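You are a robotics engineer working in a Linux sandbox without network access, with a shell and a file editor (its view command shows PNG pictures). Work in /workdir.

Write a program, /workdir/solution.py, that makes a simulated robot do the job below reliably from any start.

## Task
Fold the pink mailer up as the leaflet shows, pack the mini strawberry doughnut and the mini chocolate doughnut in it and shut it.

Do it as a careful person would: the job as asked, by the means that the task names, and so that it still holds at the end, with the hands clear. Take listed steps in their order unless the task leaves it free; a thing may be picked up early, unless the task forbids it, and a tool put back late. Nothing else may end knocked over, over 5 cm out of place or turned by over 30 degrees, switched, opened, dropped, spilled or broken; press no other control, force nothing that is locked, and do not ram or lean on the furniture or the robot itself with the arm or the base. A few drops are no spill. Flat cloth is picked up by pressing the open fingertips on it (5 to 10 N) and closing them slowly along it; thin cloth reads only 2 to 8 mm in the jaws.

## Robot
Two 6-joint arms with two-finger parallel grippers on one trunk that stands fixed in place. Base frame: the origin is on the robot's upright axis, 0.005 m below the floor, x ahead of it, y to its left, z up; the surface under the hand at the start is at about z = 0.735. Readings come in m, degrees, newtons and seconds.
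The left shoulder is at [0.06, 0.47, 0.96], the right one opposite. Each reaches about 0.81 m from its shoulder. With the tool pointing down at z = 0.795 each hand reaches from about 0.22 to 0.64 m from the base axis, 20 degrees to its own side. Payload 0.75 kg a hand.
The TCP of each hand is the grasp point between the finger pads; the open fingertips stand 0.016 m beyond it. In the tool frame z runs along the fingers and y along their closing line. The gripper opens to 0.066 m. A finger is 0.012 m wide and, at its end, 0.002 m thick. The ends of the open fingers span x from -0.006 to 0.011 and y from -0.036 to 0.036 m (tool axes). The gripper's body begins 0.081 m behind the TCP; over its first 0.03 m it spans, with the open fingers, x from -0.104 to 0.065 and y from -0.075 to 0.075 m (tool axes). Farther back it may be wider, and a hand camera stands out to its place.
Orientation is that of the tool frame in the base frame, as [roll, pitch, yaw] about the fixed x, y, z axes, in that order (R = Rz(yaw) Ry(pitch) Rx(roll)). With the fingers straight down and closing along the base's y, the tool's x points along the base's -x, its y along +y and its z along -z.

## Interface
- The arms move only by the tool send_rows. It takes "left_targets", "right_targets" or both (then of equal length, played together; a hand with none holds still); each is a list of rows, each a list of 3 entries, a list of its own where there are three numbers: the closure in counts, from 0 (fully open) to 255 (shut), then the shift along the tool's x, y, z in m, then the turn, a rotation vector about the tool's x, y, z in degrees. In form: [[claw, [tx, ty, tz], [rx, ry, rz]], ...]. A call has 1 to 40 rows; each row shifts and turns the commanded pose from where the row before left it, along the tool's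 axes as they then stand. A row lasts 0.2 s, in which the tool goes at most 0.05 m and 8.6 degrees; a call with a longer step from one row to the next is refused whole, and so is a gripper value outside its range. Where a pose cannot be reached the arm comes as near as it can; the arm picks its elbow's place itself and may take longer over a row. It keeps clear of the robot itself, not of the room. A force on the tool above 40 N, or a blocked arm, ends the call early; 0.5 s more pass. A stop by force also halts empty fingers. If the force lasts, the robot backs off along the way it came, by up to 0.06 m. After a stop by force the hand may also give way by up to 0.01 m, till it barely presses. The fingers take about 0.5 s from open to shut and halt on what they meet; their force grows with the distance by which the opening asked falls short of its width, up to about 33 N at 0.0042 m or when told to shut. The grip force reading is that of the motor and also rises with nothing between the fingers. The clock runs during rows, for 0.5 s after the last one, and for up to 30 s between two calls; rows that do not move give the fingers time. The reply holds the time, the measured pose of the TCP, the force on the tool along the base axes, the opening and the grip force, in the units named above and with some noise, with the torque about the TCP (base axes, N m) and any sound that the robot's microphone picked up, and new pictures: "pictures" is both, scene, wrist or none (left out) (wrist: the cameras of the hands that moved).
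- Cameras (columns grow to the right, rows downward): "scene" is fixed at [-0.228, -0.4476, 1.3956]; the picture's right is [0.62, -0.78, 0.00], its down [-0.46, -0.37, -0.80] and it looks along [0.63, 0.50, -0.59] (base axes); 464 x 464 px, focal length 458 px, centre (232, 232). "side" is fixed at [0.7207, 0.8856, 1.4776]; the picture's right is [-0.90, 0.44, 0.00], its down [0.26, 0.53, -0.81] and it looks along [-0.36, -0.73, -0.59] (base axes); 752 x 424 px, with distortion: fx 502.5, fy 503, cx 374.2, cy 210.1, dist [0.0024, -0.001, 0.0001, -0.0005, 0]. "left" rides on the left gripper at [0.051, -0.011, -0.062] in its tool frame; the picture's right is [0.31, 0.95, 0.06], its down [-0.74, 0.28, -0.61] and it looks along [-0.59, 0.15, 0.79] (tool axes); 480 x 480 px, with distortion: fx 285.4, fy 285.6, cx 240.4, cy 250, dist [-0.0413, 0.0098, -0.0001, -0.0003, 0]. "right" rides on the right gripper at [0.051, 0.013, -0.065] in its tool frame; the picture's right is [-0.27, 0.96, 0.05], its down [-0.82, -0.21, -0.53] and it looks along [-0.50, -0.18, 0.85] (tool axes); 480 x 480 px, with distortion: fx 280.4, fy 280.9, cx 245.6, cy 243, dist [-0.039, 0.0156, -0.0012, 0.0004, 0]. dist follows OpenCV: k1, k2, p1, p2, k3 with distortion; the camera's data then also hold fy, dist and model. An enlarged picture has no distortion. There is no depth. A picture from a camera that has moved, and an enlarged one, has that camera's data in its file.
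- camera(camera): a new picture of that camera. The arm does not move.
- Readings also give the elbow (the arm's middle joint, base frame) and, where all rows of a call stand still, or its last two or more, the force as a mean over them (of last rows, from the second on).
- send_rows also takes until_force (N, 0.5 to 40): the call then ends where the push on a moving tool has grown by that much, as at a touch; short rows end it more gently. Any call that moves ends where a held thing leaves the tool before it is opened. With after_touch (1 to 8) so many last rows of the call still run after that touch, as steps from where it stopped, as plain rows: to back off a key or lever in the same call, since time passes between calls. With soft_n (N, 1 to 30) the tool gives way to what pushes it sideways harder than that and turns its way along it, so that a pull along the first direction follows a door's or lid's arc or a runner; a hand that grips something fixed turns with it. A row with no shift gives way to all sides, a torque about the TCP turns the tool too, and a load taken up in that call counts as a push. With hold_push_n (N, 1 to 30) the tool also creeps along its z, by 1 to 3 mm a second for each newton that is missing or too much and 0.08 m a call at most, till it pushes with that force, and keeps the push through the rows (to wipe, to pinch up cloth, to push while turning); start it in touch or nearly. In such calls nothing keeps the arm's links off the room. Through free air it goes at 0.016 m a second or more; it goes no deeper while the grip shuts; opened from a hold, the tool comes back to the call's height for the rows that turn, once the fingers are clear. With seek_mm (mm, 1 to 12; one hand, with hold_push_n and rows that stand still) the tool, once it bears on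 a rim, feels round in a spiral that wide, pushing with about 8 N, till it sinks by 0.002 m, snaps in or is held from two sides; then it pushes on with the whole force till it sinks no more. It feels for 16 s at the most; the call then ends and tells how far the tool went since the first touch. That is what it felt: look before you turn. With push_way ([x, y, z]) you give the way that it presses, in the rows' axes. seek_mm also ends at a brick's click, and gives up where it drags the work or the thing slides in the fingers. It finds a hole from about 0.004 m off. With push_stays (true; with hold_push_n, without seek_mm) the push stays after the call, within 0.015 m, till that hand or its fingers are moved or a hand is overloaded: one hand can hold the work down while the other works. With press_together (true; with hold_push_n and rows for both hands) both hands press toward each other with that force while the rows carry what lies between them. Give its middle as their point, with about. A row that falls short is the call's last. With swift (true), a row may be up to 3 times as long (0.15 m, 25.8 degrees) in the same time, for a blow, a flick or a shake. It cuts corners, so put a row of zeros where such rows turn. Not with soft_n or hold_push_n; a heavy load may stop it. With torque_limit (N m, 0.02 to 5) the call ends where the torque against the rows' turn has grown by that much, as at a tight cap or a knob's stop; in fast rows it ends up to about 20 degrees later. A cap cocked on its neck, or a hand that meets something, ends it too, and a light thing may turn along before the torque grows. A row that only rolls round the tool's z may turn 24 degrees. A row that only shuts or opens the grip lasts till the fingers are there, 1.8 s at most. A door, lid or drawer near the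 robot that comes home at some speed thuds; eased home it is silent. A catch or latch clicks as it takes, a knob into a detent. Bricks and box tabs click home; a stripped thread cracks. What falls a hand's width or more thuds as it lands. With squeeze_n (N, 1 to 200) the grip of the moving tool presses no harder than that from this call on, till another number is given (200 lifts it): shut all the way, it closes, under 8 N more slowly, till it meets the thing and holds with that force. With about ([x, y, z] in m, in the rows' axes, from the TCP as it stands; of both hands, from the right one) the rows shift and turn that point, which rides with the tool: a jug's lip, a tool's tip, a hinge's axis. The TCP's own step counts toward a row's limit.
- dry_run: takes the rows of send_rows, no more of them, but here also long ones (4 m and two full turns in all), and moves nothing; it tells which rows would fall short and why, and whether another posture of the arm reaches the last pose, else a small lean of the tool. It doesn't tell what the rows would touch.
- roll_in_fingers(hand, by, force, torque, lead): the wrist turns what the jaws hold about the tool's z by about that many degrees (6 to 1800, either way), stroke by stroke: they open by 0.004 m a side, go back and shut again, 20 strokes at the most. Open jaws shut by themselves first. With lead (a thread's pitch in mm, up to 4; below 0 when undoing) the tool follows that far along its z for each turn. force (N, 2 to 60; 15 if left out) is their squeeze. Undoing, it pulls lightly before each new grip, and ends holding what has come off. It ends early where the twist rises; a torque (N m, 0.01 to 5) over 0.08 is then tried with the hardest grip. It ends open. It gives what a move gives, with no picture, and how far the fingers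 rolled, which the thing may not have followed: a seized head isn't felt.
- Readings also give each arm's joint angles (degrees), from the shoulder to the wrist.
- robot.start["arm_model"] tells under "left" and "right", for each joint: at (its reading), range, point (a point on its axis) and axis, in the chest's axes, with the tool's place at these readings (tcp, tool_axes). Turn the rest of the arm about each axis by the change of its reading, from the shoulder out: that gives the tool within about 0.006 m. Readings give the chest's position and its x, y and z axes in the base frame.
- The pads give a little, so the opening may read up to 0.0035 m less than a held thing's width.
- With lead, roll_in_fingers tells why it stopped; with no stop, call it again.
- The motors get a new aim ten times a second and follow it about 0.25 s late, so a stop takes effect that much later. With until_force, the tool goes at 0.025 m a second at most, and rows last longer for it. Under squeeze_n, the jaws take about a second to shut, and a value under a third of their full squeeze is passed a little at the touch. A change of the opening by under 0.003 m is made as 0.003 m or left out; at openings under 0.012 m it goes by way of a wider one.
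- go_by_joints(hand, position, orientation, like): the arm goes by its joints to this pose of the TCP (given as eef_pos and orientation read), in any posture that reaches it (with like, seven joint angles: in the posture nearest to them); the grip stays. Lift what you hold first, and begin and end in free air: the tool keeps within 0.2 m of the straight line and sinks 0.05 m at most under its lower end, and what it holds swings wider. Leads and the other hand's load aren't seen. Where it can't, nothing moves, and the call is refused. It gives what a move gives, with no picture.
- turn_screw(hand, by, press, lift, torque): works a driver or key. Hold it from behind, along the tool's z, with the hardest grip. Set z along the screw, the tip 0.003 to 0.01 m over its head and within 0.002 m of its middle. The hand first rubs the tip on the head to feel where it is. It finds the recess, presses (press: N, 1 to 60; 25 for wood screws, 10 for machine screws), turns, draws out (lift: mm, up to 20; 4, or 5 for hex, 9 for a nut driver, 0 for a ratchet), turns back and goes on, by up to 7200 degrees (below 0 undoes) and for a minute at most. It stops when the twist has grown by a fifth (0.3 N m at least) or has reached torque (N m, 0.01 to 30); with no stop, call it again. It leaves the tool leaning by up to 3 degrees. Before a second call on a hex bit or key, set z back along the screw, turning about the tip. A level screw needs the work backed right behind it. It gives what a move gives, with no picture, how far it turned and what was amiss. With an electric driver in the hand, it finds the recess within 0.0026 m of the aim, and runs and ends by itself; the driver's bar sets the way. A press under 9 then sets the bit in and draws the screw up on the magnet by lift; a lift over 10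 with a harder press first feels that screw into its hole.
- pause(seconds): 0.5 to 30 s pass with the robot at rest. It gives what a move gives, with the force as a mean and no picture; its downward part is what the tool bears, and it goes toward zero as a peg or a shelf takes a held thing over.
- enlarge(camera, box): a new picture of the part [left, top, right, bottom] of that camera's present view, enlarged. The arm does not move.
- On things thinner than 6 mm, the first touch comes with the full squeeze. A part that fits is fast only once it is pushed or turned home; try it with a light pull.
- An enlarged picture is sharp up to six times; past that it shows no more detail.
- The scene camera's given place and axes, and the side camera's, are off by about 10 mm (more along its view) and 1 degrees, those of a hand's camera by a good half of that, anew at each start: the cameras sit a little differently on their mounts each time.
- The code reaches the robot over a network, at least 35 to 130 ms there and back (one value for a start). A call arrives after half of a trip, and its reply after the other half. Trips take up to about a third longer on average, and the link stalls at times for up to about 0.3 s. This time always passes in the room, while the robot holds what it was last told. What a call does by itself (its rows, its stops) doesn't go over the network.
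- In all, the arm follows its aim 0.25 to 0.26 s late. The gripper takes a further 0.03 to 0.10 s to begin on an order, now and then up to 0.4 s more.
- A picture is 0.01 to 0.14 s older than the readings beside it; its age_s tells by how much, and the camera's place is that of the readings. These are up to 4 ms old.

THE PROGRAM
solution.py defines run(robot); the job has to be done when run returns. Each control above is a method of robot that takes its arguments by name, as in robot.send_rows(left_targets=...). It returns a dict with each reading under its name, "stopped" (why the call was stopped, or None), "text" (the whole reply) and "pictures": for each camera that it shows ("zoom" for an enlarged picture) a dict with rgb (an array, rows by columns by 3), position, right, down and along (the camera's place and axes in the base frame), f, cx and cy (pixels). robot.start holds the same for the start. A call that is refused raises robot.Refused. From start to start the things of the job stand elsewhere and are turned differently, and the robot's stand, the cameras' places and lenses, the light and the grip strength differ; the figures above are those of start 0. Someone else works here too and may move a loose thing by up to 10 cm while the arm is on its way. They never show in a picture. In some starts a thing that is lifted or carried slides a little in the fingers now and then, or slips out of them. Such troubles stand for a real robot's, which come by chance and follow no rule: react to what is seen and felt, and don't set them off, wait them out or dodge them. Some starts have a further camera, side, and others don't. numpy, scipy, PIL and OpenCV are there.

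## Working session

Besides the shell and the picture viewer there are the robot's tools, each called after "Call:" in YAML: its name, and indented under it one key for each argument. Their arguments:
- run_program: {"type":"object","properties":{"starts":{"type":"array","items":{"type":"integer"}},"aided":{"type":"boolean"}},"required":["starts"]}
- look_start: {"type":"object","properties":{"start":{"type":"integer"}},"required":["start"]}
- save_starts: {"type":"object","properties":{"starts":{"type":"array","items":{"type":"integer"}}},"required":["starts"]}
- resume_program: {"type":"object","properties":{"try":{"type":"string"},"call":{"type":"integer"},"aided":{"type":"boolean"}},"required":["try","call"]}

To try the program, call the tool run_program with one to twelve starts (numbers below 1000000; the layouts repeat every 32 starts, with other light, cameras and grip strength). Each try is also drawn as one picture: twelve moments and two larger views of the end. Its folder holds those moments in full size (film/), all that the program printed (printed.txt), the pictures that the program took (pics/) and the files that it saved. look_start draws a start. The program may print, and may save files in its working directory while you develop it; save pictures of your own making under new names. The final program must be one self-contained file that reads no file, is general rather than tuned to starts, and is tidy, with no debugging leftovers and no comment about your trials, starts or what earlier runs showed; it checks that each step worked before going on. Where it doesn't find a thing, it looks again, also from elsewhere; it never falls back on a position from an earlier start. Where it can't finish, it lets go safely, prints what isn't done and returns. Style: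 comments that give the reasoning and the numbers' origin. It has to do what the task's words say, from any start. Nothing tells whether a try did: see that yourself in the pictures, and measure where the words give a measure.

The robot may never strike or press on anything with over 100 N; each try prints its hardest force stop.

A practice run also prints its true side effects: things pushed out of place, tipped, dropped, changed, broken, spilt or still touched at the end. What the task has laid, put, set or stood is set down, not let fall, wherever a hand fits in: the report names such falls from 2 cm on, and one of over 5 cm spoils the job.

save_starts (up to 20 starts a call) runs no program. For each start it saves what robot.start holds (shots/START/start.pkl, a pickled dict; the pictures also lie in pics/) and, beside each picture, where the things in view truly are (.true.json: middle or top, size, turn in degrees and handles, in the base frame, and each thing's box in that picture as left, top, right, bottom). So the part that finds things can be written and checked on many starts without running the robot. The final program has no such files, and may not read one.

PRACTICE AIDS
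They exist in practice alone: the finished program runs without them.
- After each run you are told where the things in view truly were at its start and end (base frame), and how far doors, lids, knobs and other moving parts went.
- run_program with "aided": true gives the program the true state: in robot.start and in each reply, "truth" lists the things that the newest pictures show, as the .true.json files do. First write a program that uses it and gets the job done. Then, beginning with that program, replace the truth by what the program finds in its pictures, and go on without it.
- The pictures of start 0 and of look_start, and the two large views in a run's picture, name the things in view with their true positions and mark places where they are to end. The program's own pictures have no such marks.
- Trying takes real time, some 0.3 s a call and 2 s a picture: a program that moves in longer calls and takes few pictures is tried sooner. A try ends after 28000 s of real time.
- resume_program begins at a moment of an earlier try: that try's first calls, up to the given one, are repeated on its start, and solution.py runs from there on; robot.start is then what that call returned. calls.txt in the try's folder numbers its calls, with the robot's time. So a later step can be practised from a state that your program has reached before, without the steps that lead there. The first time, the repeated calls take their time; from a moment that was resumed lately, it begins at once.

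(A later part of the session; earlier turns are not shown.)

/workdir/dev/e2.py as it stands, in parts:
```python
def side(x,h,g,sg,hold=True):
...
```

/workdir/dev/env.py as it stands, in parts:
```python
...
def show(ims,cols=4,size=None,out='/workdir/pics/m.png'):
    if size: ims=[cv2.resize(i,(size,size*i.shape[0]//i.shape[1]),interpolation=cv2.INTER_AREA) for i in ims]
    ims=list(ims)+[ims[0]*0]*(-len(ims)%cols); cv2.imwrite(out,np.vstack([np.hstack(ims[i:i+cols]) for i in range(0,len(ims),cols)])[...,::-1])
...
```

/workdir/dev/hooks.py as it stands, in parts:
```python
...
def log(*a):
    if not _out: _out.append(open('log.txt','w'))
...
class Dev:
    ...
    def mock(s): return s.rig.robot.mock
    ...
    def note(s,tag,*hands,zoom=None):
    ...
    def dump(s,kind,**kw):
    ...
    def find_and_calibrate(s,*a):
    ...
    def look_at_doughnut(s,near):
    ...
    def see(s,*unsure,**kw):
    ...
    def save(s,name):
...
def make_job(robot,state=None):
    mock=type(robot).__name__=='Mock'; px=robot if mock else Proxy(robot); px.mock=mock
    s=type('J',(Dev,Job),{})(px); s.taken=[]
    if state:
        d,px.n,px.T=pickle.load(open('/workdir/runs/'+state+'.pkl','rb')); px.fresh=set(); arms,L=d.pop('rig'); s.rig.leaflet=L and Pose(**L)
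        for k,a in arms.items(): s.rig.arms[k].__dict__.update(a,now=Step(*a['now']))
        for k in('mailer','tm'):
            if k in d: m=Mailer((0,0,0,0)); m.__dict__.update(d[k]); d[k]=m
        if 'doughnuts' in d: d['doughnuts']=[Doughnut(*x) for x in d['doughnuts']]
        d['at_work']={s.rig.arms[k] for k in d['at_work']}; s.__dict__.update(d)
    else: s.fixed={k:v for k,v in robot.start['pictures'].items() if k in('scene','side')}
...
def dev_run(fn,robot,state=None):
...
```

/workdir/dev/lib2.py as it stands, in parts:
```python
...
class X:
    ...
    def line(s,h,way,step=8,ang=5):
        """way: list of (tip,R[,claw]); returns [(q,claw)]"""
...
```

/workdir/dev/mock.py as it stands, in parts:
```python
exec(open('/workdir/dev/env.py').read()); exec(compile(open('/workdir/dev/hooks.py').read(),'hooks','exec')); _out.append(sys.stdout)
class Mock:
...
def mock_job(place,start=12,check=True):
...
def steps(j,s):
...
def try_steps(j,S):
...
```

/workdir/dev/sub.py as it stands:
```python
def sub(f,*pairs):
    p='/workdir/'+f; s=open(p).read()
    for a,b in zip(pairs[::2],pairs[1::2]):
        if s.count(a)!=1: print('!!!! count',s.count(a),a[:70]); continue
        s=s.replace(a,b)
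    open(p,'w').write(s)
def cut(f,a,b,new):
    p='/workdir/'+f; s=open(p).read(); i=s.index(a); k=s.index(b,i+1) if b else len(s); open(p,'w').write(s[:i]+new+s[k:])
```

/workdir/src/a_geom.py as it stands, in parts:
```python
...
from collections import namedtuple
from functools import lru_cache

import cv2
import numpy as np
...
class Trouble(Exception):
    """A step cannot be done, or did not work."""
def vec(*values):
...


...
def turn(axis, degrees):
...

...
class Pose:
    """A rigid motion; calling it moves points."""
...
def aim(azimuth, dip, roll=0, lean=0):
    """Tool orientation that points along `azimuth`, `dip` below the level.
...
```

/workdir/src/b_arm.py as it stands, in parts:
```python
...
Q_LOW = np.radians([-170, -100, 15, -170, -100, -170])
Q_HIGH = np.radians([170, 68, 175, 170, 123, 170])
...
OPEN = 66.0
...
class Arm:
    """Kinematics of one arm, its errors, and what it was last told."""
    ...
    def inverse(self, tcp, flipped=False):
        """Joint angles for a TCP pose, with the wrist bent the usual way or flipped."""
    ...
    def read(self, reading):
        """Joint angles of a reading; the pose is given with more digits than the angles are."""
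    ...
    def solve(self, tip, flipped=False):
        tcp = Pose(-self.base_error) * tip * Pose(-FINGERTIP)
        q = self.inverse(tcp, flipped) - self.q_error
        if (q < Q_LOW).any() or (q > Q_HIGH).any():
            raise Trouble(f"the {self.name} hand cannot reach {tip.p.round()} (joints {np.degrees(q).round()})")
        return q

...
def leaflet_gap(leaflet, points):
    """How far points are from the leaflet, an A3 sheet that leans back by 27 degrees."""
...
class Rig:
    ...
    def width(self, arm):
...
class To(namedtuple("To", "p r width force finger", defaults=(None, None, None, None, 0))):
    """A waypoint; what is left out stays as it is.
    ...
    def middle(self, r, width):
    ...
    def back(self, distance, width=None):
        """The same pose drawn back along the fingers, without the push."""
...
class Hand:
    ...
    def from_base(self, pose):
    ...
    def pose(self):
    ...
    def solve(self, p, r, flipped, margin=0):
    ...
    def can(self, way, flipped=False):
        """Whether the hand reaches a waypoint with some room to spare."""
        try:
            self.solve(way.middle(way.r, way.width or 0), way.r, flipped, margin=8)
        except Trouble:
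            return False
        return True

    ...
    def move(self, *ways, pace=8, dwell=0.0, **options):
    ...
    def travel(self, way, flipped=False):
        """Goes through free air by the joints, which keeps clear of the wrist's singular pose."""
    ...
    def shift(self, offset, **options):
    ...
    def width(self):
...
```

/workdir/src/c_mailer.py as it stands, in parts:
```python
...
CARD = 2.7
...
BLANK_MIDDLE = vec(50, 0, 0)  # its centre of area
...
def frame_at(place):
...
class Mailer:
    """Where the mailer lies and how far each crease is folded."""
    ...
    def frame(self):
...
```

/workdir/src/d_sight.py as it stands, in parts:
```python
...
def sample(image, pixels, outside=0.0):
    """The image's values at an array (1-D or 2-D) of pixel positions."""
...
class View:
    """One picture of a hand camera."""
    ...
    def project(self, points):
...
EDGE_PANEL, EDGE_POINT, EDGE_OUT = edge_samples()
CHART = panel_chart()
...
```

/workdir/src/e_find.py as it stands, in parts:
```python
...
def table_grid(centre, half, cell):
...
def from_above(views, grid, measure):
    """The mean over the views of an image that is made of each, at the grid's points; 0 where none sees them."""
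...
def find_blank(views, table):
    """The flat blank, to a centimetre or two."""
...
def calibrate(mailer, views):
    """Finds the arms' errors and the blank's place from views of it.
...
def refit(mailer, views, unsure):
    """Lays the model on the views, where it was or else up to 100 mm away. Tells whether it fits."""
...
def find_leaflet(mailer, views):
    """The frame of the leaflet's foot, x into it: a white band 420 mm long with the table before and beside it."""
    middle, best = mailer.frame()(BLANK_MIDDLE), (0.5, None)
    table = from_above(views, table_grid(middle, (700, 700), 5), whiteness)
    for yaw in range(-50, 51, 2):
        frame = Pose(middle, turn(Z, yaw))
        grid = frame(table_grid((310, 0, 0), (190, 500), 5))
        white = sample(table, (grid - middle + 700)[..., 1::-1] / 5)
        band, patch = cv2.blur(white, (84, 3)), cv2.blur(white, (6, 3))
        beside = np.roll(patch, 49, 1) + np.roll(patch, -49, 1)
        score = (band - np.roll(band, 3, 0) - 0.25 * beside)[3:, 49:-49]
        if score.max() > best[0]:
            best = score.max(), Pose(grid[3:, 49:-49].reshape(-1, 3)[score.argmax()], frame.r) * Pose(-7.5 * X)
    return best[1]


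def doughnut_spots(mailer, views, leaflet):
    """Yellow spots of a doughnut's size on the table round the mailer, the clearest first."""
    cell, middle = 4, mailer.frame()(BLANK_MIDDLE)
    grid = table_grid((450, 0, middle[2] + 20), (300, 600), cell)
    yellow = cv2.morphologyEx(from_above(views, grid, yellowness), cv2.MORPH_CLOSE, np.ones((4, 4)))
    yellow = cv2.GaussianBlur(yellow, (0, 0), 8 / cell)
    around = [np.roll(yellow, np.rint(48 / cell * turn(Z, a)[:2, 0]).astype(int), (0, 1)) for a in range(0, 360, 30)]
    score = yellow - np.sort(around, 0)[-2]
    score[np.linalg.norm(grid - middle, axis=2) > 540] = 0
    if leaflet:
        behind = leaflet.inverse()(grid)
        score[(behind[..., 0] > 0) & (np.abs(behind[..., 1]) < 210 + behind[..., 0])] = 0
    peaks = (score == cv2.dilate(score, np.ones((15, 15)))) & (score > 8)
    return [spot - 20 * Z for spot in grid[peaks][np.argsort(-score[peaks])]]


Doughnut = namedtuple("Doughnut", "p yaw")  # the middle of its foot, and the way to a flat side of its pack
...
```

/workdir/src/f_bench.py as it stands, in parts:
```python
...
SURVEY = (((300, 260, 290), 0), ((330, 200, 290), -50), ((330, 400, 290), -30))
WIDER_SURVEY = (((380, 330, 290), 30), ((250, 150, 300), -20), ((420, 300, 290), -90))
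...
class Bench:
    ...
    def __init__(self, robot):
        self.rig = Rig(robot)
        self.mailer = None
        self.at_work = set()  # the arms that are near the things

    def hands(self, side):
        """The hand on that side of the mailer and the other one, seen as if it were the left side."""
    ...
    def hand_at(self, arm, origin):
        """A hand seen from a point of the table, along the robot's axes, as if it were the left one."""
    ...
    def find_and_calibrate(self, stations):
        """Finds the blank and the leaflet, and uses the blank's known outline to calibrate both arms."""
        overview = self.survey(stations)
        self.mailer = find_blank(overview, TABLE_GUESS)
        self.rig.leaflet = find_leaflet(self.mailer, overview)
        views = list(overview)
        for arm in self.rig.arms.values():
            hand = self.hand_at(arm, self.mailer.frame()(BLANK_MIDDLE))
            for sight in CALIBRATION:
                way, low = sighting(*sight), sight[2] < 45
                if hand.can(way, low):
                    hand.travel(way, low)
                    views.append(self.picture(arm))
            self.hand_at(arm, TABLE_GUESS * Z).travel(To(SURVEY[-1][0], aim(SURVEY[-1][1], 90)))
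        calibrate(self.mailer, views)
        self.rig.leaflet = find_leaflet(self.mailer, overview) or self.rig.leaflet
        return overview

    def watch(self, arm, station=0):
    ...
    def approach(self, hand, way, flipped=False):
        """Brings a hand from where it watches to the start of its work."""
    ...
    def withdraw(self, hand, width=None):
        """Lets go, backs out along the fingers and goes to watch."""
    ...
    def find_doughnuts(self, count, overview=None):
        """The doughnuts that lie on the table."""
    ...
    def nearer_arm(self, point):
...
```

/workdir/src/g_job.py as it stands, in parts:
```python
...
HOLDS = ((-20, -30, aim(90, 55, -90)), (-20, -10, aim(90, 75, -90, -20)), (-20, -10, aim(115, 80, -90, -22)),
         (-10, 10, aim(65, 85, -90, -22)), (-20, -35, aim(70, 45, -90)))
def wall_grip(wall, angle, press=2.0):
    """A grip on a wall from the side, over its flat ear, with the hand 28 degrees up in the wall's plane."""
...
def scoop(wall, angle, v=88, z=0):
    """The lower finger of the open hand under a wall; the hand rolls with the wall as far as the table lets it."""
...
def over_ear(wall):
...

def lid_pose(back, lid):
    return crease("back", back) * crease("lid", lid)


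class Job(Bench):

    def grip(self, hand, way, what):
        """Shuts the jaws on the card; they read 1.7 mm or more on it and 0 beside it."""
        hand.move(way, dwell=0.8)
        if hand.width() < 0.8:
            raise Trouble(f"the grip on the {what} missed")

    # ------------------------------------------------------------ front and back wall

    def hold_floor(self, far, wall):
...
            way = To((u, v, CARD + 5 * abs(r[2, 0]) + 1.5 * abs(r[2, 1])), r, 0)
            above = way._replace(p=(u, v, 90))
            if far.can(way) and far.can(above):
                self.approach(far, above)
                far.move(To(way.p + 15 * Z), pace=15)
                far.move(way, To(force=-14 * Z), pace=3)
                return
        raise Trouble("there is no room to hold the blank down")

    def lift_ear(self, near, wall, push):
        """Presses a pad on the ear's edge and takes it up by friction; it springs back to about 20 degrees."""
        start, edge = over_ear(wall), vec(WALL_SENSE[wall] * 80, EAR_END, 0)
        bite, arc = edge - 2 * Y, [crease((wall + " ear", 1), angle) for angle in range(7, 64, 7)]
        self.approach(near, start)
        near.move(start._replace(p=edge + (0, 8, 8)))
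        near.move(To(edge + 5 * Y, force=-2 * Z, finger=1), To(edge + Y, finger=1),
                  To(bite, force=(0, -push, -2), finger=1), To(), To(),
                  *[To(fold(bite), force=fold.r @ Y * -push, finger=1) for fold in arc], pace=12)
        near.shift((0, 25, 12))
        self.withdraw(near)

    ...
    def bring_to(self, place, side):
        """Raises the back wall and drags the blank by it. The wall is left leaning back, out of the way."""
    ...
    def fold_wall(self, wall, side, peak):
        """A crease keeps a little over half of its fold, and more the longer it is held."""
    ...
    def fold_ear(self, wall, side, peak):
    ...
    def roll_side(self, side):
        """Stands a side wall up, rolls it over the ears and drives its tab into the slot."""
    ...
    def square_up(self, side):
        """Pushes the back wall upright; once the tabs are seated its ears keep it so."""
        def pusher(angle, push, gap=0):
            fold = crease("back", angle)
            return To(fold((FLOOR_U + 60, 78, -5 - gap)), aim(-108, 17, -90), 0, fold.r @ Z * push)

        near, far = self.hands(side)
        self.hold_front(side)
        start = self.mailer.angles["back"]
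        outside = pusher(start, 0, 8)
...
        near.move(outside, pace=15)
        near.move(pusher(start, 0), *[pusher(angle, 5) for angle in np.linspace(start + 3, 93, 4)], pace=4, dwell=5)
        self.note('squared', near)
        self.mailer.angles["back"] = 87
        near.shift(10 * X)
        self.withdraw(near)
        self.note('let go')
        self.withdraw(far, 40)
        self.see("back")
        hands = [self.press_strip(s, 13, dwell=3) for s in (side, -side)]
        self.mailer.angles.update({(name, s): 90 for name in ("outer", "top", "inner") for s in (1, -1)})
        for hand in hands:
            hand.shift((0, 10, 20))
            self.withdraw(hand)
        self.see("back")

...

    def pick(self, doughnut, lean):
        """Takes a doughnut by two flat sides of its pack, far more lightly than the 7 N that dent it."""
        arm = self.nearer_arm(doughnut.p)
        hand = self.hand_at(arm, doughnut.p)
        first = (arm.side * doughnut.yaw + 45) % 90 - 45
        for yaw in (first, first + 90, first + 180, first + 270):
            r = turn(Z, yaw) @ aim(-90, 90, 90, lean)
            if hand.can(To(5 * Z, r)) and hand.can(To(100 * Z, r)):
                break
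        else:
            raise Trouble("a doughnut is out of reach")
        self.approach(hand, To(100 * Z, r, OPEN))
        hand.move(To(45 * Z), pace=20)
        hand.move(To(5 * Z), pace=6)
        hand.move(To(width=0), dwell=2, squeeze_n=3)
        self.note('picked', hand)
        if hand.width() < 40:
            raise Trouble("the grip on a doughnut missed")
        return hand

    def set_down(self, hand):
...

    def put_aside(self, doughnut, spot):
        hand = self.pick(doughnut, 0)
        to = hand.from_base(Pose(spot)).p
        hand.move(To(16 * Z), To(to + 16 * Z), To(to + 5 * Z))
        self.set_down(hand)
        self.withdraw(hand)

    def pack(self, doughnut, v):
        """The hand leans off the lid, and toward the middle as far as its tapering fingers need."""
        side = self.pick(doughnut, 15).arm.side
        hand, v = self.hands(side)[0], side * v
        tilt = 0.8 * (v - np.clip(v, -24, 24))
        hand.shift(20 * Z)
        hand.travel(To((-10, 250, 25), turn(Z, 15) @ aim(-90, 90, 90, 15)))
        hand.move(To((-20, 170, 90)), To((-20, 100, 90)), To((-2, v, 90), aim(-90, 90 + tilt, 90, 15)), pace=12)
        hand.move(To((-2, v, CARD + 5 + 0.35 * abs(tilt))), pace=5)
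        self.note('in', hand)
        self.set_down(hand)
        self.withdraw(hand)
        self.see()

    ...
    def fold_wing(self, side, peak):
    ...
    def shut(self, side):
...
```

```bash
cd /workdir
python3 - <<'E'
exec(open('dev/sub.py').read())
sub('src/g_job.py','aim(-108, 17, -90)','aim(-108, 22, -90)','self.approach(near, outside.back(100), flipped=True)','self.approach(near, outside._replace(p=outside.p + (45, 85, 70)), flipped=True)',
'''def lid_pose(''','''def floor_hold(far, wall):
    """Where the shut fingertips press the floor while a wall is raised, and the pose above that."""
    for u, v, r in HOLDS if wall == "back" else [(0, -10, aim(90, 70, -90))]:
        ways = To((u, v, CARD + 5 * abs(r[2, 0]) + 1.5 * abs(r[2, 1])), r, 0), To((u, v, 90), r, 0)
        if all(far.can(way) for way in ways):
            return ways
    return None


def lid_pose(''')
cut('src/g_job.py','    def hold_floor(','    def lift_ear(','''    def can_scoop(self, wall, side):
        near, far = self.hands(side)
        low = scoop(wall, 0, 145, 40).back(70), scoop(wall, 0), scoop(wall, 58), wall_grip(wall, 88)
        return bool(floor_hold(far, wall) and all(near.can(way, flipped=True) for way in low)
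                    and all(near.can(over_ear(wall).back(distance)) for distance in (-70, 0)))

    def hold_floor(self, far, wall):
        ways = floor_hold(far, wall)
        if not ways:
            raise Trouble("there is no room to hold the blank down")
        self.approach(far, ways[1])
        far.move(To(ways[0].p + 15 * Z), pace=15)
        far.move(ways[0], To(force=-14 * Z), pace=3)

''')
cut('src/g_job.py','    def pick(','        self.approach(hand, To(100 * Z','''    def grasp_for(self, doughnut, leans):
        """A hand and its orientation for taking a doughnut by two flat sides of its pack, or None."""
        own = self.nearer_arm(doughnut.p)
        for arm in (own, self.rig.arms[-own.side]):
            hand = self.hand_at(arm, doughnut.p)
            for lean in leans:
                for yaw in (arm.side * doughnut.yaw + 45) % 90 + vec(45, -45, 135, 225):
                    r = turn(Z, yaw) @ aim(-90, 90, 90, lean)
                    if hand.can(To(5 * Z, r)) and hand.can(To(100 * Z, r)):
                        return hand, r
        return None

    def pick(self, doughnut, leans):
        """Takes a doughnut, far more lightly than the 7 N that dent it."""
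        grasp = self.grasp_for(doughnut, leans)
        if not grasp:
            raise Trouble("a doughnut is out of reach")
        hand, r = grasp
''')
cut('src/g_job.py','    def put_aside(','    def pack(','''    def put_aside(self, doughnut, spot):
        """Carries a doughnut just above the table, turning it only if the hand needs that."""
        hand = self.pick(doughnut, (0, -15, 15, -25, 25, -35, 35))
        to, held = hand.from_base(Pose(spot)).p, hand.pose().r
        ways = [To(share * to + 18 * Z, turn(Z, yaw) @ held)
                for share in (1, 0.7, 0.4, 0) for yaw in (0, 30, -30, 60, -60, 90, -90)]
        hand.shift(13 * Z)
        hand.travel(next((way for way in ways if hand.can(way)), To(18 * Z, held)))
        hand.shift(-13 * Z, pace=5)
        self.set_down(hand)
        self.withdraw(hand)

''')
sub('src/g_job.py','self.pick(doughnut, 15)','self.pick(doughnut, [15])')
sub('src/b_arm.py','''            self.solve(way.middle(way.r, way.width or 0), way.r, flipped, margin=8)
        except Trouble:
            return False
        return True''','''            q = self.solve(way.middle(way.r, way.width or 0), way.r, flipped, margin=6)
        except Trouble:
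            return False
        return bool(np.all((q > Q_LOW + 0.09) & (q < Q_HIGH - 0.09)) and abs(q[4]) > 0.2)''')
E
cat > src/h_plan.py <<'E'


# ---------------------------------------------------------------- the order of the work

WORK_X = 354  # here the hands clear both the robot's plate and the leaflet


def in_the_way(points, start, first_side, place, side):
    """Whether a doughnut at these points would be met by the blank or by a low hand.

    The blank is taken by its `first_side` at `start` and dragged to `place`, where its walls are
    worked from `side`. The limits are the hands' swept areas widened by a doughnut's radius.
    """
    def within(where, u_from, u_to, v_from, v_to, sense=1):
        u, v, _ = frame_at(where).inverse()(points).T
        return (u > u_from) & (u < u_to) & (sense * v > v_from) & (sense * v < v_to)

    met = within(place, -200, 80, -430, 430) | within(place, 0, 128, -352, 352)
    met |= within(place, 0, 330, -175, 175) | within(place, 0, 235, 0, 270, side)
    for where in np.linspace(start, place, 6):
        met |= within(where, -160, 88, -285, 285)
    if first_side:
        met |= within(start, 0, 240, -185, 185) | within(start, 0, 315, -120, 120)
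        met |= within(start, 0, 170, 0, 312, first_side)
    return met


def parking_spot(doughnut, others, arm, mailer, leaflet, blocked):
    """The nearest free spot within easy reach. The table is known to be only where things stand on it."""
    spots = table_grid((430, 0, doughnut.p[2]), (170, 520), 10).reshape(-1, 3)
    free = ~np.any([blocked(spots + 8 * way) for way in (X, -X, Y, -Y)], axis=0)
    free &= np.linalg.norm((spots - arm.shoulder)[:, :2], axis=1) < 575
    known = [mailer.frame()(EDGE_POINT)] + [d.p + 25 * np.array([X, -X, Y, -Y]) for d in (doughnut, *others)]
    for other in others:
        free &= np.linalg.norm(spots - other.p, axis=1) > 100
    if leaflet:
        free &= leaflet_gap(leaflet, spots) > 42
        known.append(leaflet([(x, y, 0) for x in (0, 190) for y in (-210, 210)]))
    if not free.any():
        raise Trouble("there is no room to put a doughnut aside")
    hull = cv2.convexHull(np.vstack(known)[:, :2].astype(np.float32))
    return min(spots[free], key=lambda spot: np.linalg.norm(spot - doughnut.p)
               - 4 * min(0, cv2.pointPolygonTest(hull, spot[:2].tolist(), True)))
E
cat > /tmp/a.py <<'E'
exec(open('/workdir/dev/mock.py').read())
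L=pickle.load(open('dev/layouts.pkl','rb')); LF={}; I=[]
for s in range(32):
    st=pickle.load(open(f'shots/{s}/start.pkl','rb')); t=L[s]['pink mailer']; m=Mailer((*1e3*np.array(t['centre'][:2]),t['foot_top_z'][0]*1e3,t['yaw']+90)); R=[]
    for cn in('side','scene'):
        if cn in st['pictures']:
            v=View(Arm('left',st),dict(st,pictures={'left':st['pictures'][cn]})); v.open=(v.rgb.max(2)>48).astype('f4'); R.append((find_leaflet(m,[v]),v))
    lf=next((r for r,v in R if r),None)
    if 'leaflet' in L[s]: t=L[s]['leaflet']; lf=Pose((*1e3*np.array(t['centre'][:2]),m.place[2]),turn(Z,t['yaw']+90))*Pose(-96*X)
    g=table_grid((450,0,m.place[2]),(350,600),5); im=np.ascontiguousarray(np.clip(sample(R[0][1].rgb,R[0][1].project(g))*1.3,0,255).astype('u1')[::-1,::-1])
    LF[s]=(m.place,lf and lf.__dict__,[(vec(*1e3*np.array(t['centre'][:2]),m.place[2]),t['yaw']) for n,t in L[s].items() if 'mini' in n],im)
pickle.dump(LF,open('dev/lay2.pkl','wb'))
E
python3 /tmp/a.py
cat > /tmp/b.py <<'E'
exec(open('/workdir/dev/mock.py').read())
LF=pickle.load(open('dev/lay2.pkl','rb')); I=[]
px=lambda p:(int((600-p[1])/5),int((800-p[0])/5))
for s,(pl,lf,D,im) in LF.items():
    j=mock_job(pl,s,False); j.rig.leaflet=lf and Pose(**lf); D=[Doughnut(*d) for d in D]; out=[]
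    place=vec(WORK_X,np.clip(.4*pl[1],-60,60),pl[2],0); side=1 if pl[1]>0 else -1
    pref=side if abs(pl[3])<12 else -int(np.sign(pl[3])); ok=[k for k in(pref,-pref) if j.can_scoop('back',k)]; first=(ok+[pref])[0]
    if not ok: out.append('noside')
    blocked=lambda P:in_the_way(P,pl,first,place,side)
    for i in(0,1):
        if blocked(D[i].p[None])[0] or not j.grasp_for(D[i],[15]):
            try: sp=parking_spot(D[i],[D[1-i]],j.nearer_arm(D[i].p),j.mailer,j.rig.leaflet,blocked)
            except Trouble as e: out.append(str(e)); continue
            g=j.grasp_for(D[i],(0,-15,15,-25,25,-35,35))
            if g and g[0].arm is not j.nearer_arm(D[i].p): out.append('other arm')
            out+=try_steps(j,[lambda:j.put_aside(D[i],sp)]); cv2.line(im,px(D[i].p),px(sp),(0,255,0)); D[i]=Doughnut(sp,D[i].yaw)
        cv2.circle(im,px(D[i].p),5,(0,255,0))
    S=steps(j,side); S[10:12]=[lambda d=d:j.pack(d,38*np.sign(d.p[1]-place[1])) for d in D]
    out+=try_steps(j,[lambda:j.bring_to(place,first)]+S)
    if lf: cv2.line(im,px(j.rig.leaflet(210*Y)),px(j.rig.leaflet(-210*Y)),(255,0,0),2)
    cv2.rectangle(im,px(place[:2]+(47,244)),px(place[:2]-(47,244)),(0,255,255)); cv2.putText(im,'%d %+d'%(s,first),(3,15),0,.5,(255,255,0),2); I.append(im)
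    if out: print(s,*out[:2],sep='\n  ')
show(I,6)
E
python3 /tmp/b.py | sed 's/  */ /g; s/\. / /g; s/ hand cannot reach//'
```

```text
0
 noside
 pick:269<put_aside:289 a doughnut is out of reach
1
 noside
 pick:269<put_aside:289 a doughnut is out of reach
2
 approach:73<take_wall:109<fold_wall:130 the right hand has no room at [ 472 -194 807.]
 approach:73<square_up:234 the right hand has no room at [ 482 -181 844.]
3
 turn_wall:116<bring_to:124 the left hand has no room at [439 111 785.]
 approach:73<take_wall:109<fold_wall:130 the left hand has no room at [472 208 824.]
5
 noside
 scoop_wall:94<take_wall:106<bring_to:120 the right [433 -32 765.] (joints [ 30 68 52 -117 -80 151.])
9
 approach:73<square_up:234 the right hand has no room at [ 482 -179 850.]
10
 approach:73<take_wall:109<fold_wall:130 the right hand has no room at [ 472 -190 823.]
 approach:73<square_up:234 the right hand has no room at [ 482 -177 860.]
11
 noside
 approach:73<lift_ear:71<scoop_wall:87<take_wall:106<bring_to:120 the left [483 13 795.] (joints [-46 74 12 -5 93 -21.])
14
 noside
 hold_floor:62<scoop_wall:83<take_wall:106<bring_to:120 there is no room to hold the blank down
16
 noside
 lift_ear:72<scoop_wall:87<take_wall:106<bring_to:120 the right [447 -7 741.] (joints [49 68 33 4 76 35.])
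21
 approach:73<square_up:234 the left hand has no room at [482 194 850.]
22
 approach:73<take_wall:109<fold_wall:130 the right hand has no room at [ 472 -213 806.]
 approach:73<square_up:234 the right hand has no room at [ 482 -200 843.]
25
 noside
 approach:73<scoop_wall:92<take_wall:106<bring_to:120 the left hand has no room at [483 54 836.]
26
 noside
 hold_floor:62<scoop_wall:83<take_wall:106<bring_to:120 there is no room to hold the blank down
29
 pick:269<put_aside:289 a doughnut is out of reach
```

View /workdir/pics/m.png

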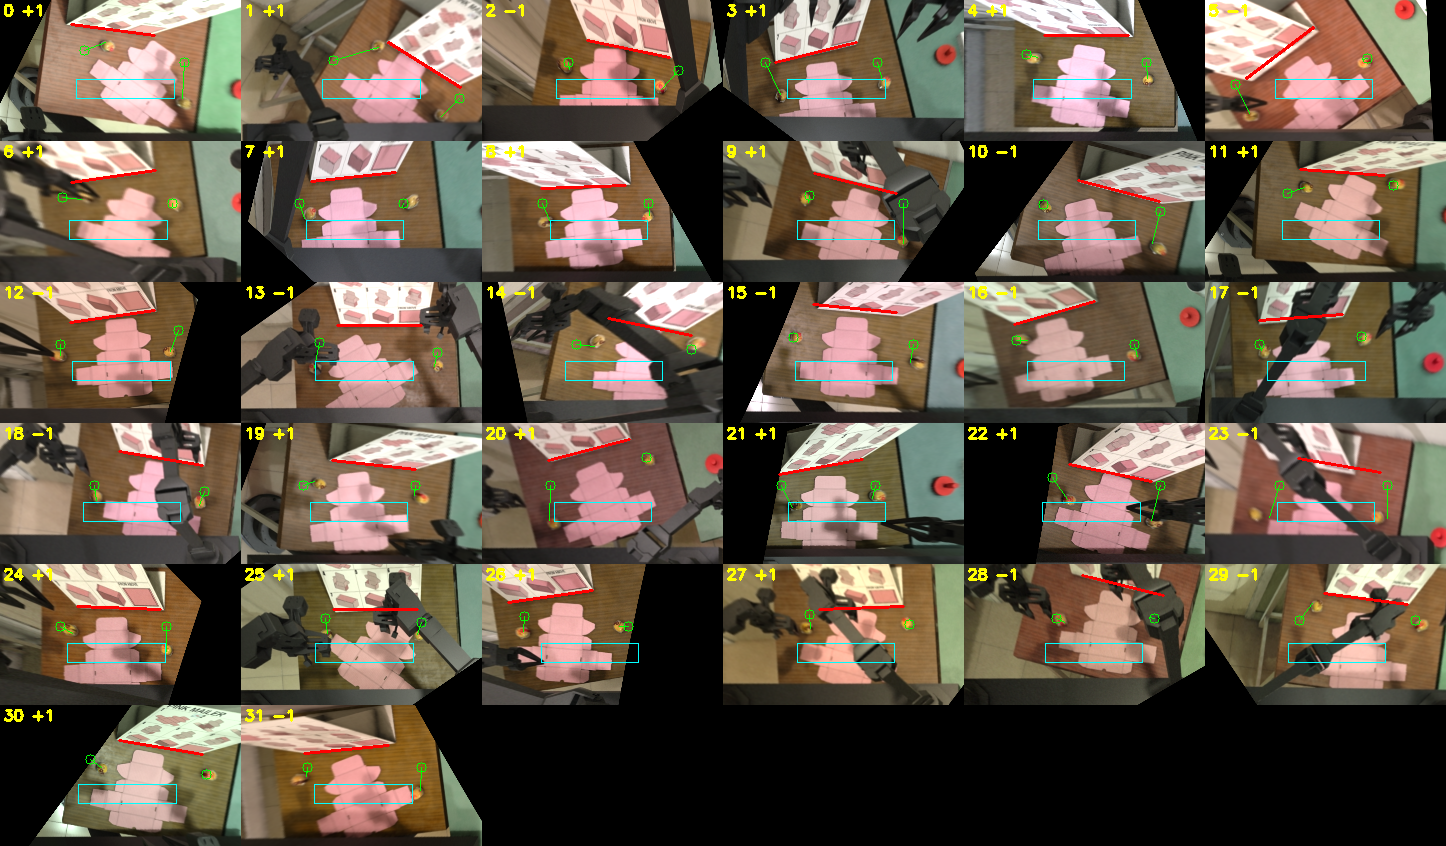

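```bash
cd /workdir && python3 - <<'E'
exec(open('dev/sub.py').read())
sub('src/b_arm.py','(q > Q_LOW + 0.09) & (q < Q_HIGH - 0.09)','(q > Q_LOW + 0.03) & (q < Q_HIGH - 0.03)')
sub('src/e_find.py','''    middle, best = mailer.frame()(BLANK_MIDDLE), (0.5, None)
''','''    middle, best = mailer.frame()(BLANK_MIDDLE), (0.4, None)
''','''    return best[1]
''','''    if not best[1]:
        raise Trouble("the leaflet is not found")
    return best[1]


def find_table_sides(views, leaflet):
    """Where the table ends to the right and to the left, along the leaflet's y: the sharpest long steps in colour."""
    grid = leaflet(table_grid((-170, 0, 0), (160, 540), 4))
    profile = np.column_stack([np.median(from_above(views, grid, lambda view: view.rgb[..., c]), axis=0)
                               for c in range(3)])
    steps = np.linalg.norm(gaussian_filter1d(np.log(profile + 10), 1, axis=0, order=1), axis=1)
    steps *= gaussian_filter1d(1.0 * (profile[:, 0] == 0), 1) == 0
    ys = np.linspace(-540, 540, len(steps))
    return [ys[np.argmax(steps * (side * ys > 290) / (np.abs(ys) + 1))] for side in (-1, 1)]
''','''    if leaflet:
        behind = leaflet.inverse()(grid)
        score[(behind[..., 0] > 0) & (np.abs(behind[..., 1]) < 210 + behind[..., 0])] = 0
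''','''    behind = leaflet.inverse()(grid)
    score[(behind[..., 0] > 0) & (np.abs(behind[..., 1]) < 210 + behind[..., 0])] = 0
''')
sub('src/f_bench.py','''        self.rig.leaflet = find_leaflet(self.mailer, overview) or self.rig.leaflet
''','''        self.rig.leaflet = find_leaflet(self.mailer, overview)
        self.table_sides = find_table_sides(overview, self.rig.leaflet)
''','''        self.mailer = None
''','''        self.mailer = self.table_sides = None
        self.doughnuts = []  # those that still lie on the table
''')
sub('src/g_job.py','''                for yaw in (arm.side * doughnut.yaw + 45) % 90 + vec(45, -45, 135, 225):
                    r = turn(Z, yaw) @ aim(-90, 90, 90, lean)
''','''                for askew, quarter in product((0, 15, -15), (45, -45, 135, 225)):
                    r = turn(Z, (arm.side * doughnut.yaw + 45) % 90 + quarter + askew) @ aim(-90, 90, 90, lean)
''','(0, -15, 15, -25, 25, -35, 35)','(0, -15, 15, -28, 28, -40, 40)',
'''    # ------------------------------------------------------------ front and back wall
''','''    def slide_to(self, place):
        """Presses both open fingertips on the floor and slides the mailer over the table."""
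        arm = self.rig.arms[1 if self.mailer.place[1] > 0 else -1]
        hand, start = self.hands(arm.side)[0], self.mailer.place
        r = aim(-70 - arm.side * (start[3] + place[3]) / 2, 70)
        self.approach(hand, To((50, 0, 60), r, OPEN))
        hand.move(To((50, 0, 15)), pace=15)
        hand.move(To((50, 0, CARD + 1.7)), To(force=-7 * Z), pace=3)
        for self.mailer.place in np.linspace(start, place, 3)[1:]:
            hand.move(To((50, 0, CARD + 1.7), r), pace=6)
            self.note('slid', hand)
        self.withdraw(hand)
        self.see()

    # ------------------------------------------------------------ front and back wall
''')
cut('src/g_job.py','    def can_scoop(','    def hold_floor(','')
sub('src/a_geom.py','from functools import lru_cache\n','from functools import lru_cache\nfrom itertools import product\n')
sub('dev/hooks.py','(Dev,Job)','(Dev,Plan)')
E
cat > src/h_plan.py <<'E'


# ---------------------------------------------------------------- the order of the work

WORK_X = 354  # here the hands clear both the robot's plate and the leaflet


def near_blank(points, places, gap):
    """Whether points are that near the flat blank at any of the places."""
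    distance = cv2.distanceTransform(np.pad(CHART < 0, 100, constant_values=1).astype(np.uint8), cv2.DIST_L2, 5)
    return np.any([sample(distance, frame_at(place).inverse()(points)[:, 1::-1] + 400, outside=1e3) < gap
                   for place in places], axis=0)


class Plan(Job):
    """Chooses where to work, and goes through the steps, each until it is seen to be done."""

    def get_bearings(self):
        for stations in (SURVEY, SURVEY, WIDER_SURVEY + SURVEY):
            try:
                self.doughnuts = self.find_doughnuts(2, self.find_and_calibrate(stations))
                break
            except Trouble as trouble:
                print("Looking again:", trouble)
        else:
            raise Trouble("the things of the job are not found")
        _, y, z, _ = self.mailer.place
        self.place = vec(WORK_X, np.clip(0.4 * y, -60, 60), z, 0)
        # The walls are worked from the side with more table, unless the leaflet is close on that side.
        gaps = {s: leaflet_gap(self.rig.leaflet, frame_at(self.place)([(215, s * v, 130) for v in (150, 250, 350)])).min()
                for s in (1, -1)}
        self.side = max(gaps, key=lambda s: (min(gaps[s], 30), s * y))

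    def flat_place(self):
        """The work place, drawn back as far as the flat lid needs to stay off the leaflet."""
        place = self.place.copy()
        place[0] = np.clip(self.mailer.place[0], 260, 310)
        while place[0] > 230 and leaflet_gap(self.rig.leaflet, frame_at(place)(EDGE_POINT)).min() < 15:
            place[0] -= 5
        return place

    def in_the_way(self, points):
        """Whether a doughnut there would be met by the blank or a low hand: their swept areas, widened by 30 mm."""
        def within(place, u_to, v_from, v_to):
            u, v, _ = frame_at(place).inverse()(points).T
            return (u < u_to) & (self.side * v > v_from) & (self.side * v < v_to)

        met = within(self.place, 80, -430, 430) | within(self.place, 128, -352, 352) | within(self.place, 235, -175, 270)
        if self.mailer.angles["back"] < 25:
            flat = self.flat_place()
            met |= near_blank(points, [flat], 35) | within(flat, 170, 0, 312)
        return met

    def parking_spot(self, doughnut, blocked):
        """The nearest free spot of the table within easy reach, if possible one that stays free."""
        def with_margin(test):
            return np.any([test(spots + 9 * way) for way in (X, -X, Y, -Y)], axis=0)

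        spots = table_grid((420, 0, doughnut.p[2]), (160, 520), 10).reshape(-1, 3)
        x, y, _ = self.rig.leaflet.inverse()(spots).T
        free = (x > -350) & (x < 120) & (y > self.table_sides[0] + 50) & (y < self.table_sides[1] - 50)
        free &= (leaflet_gap(self.rig.leaflet, spots) > 42) & ~with_margin(blocked)
        free &= np.linalg.norm((spots - self.nearer_arm(doughnut.p).shoulder)[:, :2], axis=1) < 575
        for other in self.doughnuts:
            free &= (np.linalg.norm(spots - other.p, axis=1) > 100) | (other is doughnut)
        if not free.any():
            raise Trouble("there is no room to put a doughnut aside")
        cost = np.linalg.norm(spots - doughnut.p, axis=1) + 300 * with_margin(self.in_the_way)
        return spots[free][cost[free].argmin()]

    def look_again(self, index):
        """A doughnut as it lies now; it may have been moved."""
        doughnut = self.look_at_doughnut(self.doughnuts[index].p)
        if doughnut:
            self.doughnuts[index] = doughnut
            return doughnut
        self.doughnuts = self.find_doughnuts(len(self.doughnuts))
        raise Trouble("a doughnut has been moved")

    def clear_the_way(self, blocked):
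        def troublesome():
            return [i for i, d in enumerate(self.doughnuts) if blocked(d.p[None])[0] or not self.grasp_for(d, [15])]

        def move_one(_):
            index = troublesome()[0]
            doughnut = self.look_again(index)
            spot = self.parking_spot(doughnut, blocked)
            self.put_aside(doughnut, spot)
            self.doughnuts[index] = doughnut._replace(p=spot)
            self.look_again(index)
            self.watch(self.nearer_arm(spot))

        self.achieve("the doughnuts are out of the way", lambda: not troublesome(), move_one, tries=6)

    def lies_at(self, place, slack):
        return bool(np.all(np.abs(self.mailer.place - place) < slack * vec(8, 20, 1, 3)))

    def achieve(self, what, done, act, tries=3):
        for attempt in range(tries):
            if done():
                return
            try:
                act(attempt)
            except Trouble as trouble:
                print("Trying again:", trouble)
                self.let_go()
                self.see(*[name for name, angle in self.mailer.angles.items() if angle > 10])
        if not done():
            raise Trouble("it is not so that " + what)

    def let_go(self):
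        for arm in sorted(self.at_work, key=lambda arm: np.linalg.norm(arm.now.force)):
            hand = self.hands(arm.side)[0]
            self.withdraw(hand, max(25, hand.width() + 10) if hand.width() > 0.8 else None)

    def set_out(self):
        def slide(_):
            sweep = np.linspace(self.mailer.place, flat, 8)
            self.clear_the_way(lambda points: near_blank(points, sweep, 35))
            self.see()
            self.slide_to(flat)

        flat = self.flat_place()
        self.achieve("the blank lies square before the robot", lambda: self.lies_at(flat, 2), slide, tries=4)
        self.clear_the_way(self.in_the_way)
        self.see()
E
cat > /tmp/x.py <<'E'
def exp(j):
    j.get_bearings(); log('place',j.place,j.side,j.table_sides,j.flat_place()); j.save('found'); j.set_out(); j.save('out'); rest(j)
def rest(j):
    s=j.side; j.bring_to(j.place,s); j.fold_wall('front',s,137); j.fold_wall('back',s,137); j.save('walls')
    for k in(s,-s):
        for w in('back','front'): j.fold_ear(w,k,156)
    j.save('ears'); j.roll_side(-s); j.roll_side(s); j.save('rolled'); j.square_up(s); j.save('box')
    for v in(38,28):
        d=j.look_again(0); j.pack(d,v*j.nearer_arm(d.p).side); j.doughnuts.pop(0)
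    j.save('packed'); j.fold_wing(s,163); j.fold_wing(-s,163); j.save('wings'); j.shut(s); j.note('end',zoom=1)
def run(robot): dev_run(exp,robot)
E
dev/mk < /tmp/x.py; cp /tmp/x.py dev/x.py
cat > /tmp/a.py <<'E'
exec(open('/workdir/dev/env.py').read())
for s in(31,23,16,13):
    D=pickle.load(open(f'/workdir/runs/052_start{s}/cal.pkl','rb')); A={1:Arm('left',D['start']),-1:Arm('right',D['start'])}; t0=time.time()
    V={k:[View(A[s],r) for s,r in D[k]] for k in('survey','cal')}; m=find_blank(V['survey'],735); L0=find_leaflet(m,V['survey']); calibrate(m,V['survey']+V['cal']); L=find_leaflet(m,V['survey'])
    print(s,m.place,L0.p,L.p,find_table_sides(V['survey'],L),'%.1f'%(time.time()-t0)); t0=time.time(); m.place+=(50,-70,0,10); print(refit(m,V['survey'][2:4],()),refit.share,m.place,'%.1f'%(time.time()-t0))
E
python3 /tmp/a.py | sed 's/  */ /g;s/np.float64//g'
```

```text
31 [282.91 -34.61 736.69 20.54] [587.19 43.64 735. ] [594.72 20.84 736.69] [(-304.0), (396.0)] 5.6
True 0.9425675675675675 [283.29 -34.97 736.69 20.57] 0.2
23 [228.89 -10.65 722.04 -9.05] [559.17 17.55 735. ] [577.03 20.2 722.04] [(-484.0), (332.0)] 5.6
True 0.9430604982206405 [228.94 -10.98 722.04 -9.01] 0.2Traceback (most recent call last):
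  File "/tmp/a.py", line 4, in <module>
    V={k:[View(A[s],r) for s,r in D[k]] for k in('survey','cal')}; m=find_blank(V['survey'],735); L0=find_leaflet(m,V['survey']); calibrate(m,V['survey']+V['cal']); L=find_leaflet(m,V['survey'])
                                                                                                     ~~~~~~~~~~~~^^^^^^^^^^^^^^^
  File "/workdir/src/e_find.py", line 116, in find_leaflet
    raise Trouble("the leaflet is not found")
Trouble: the leaflet is not found
```

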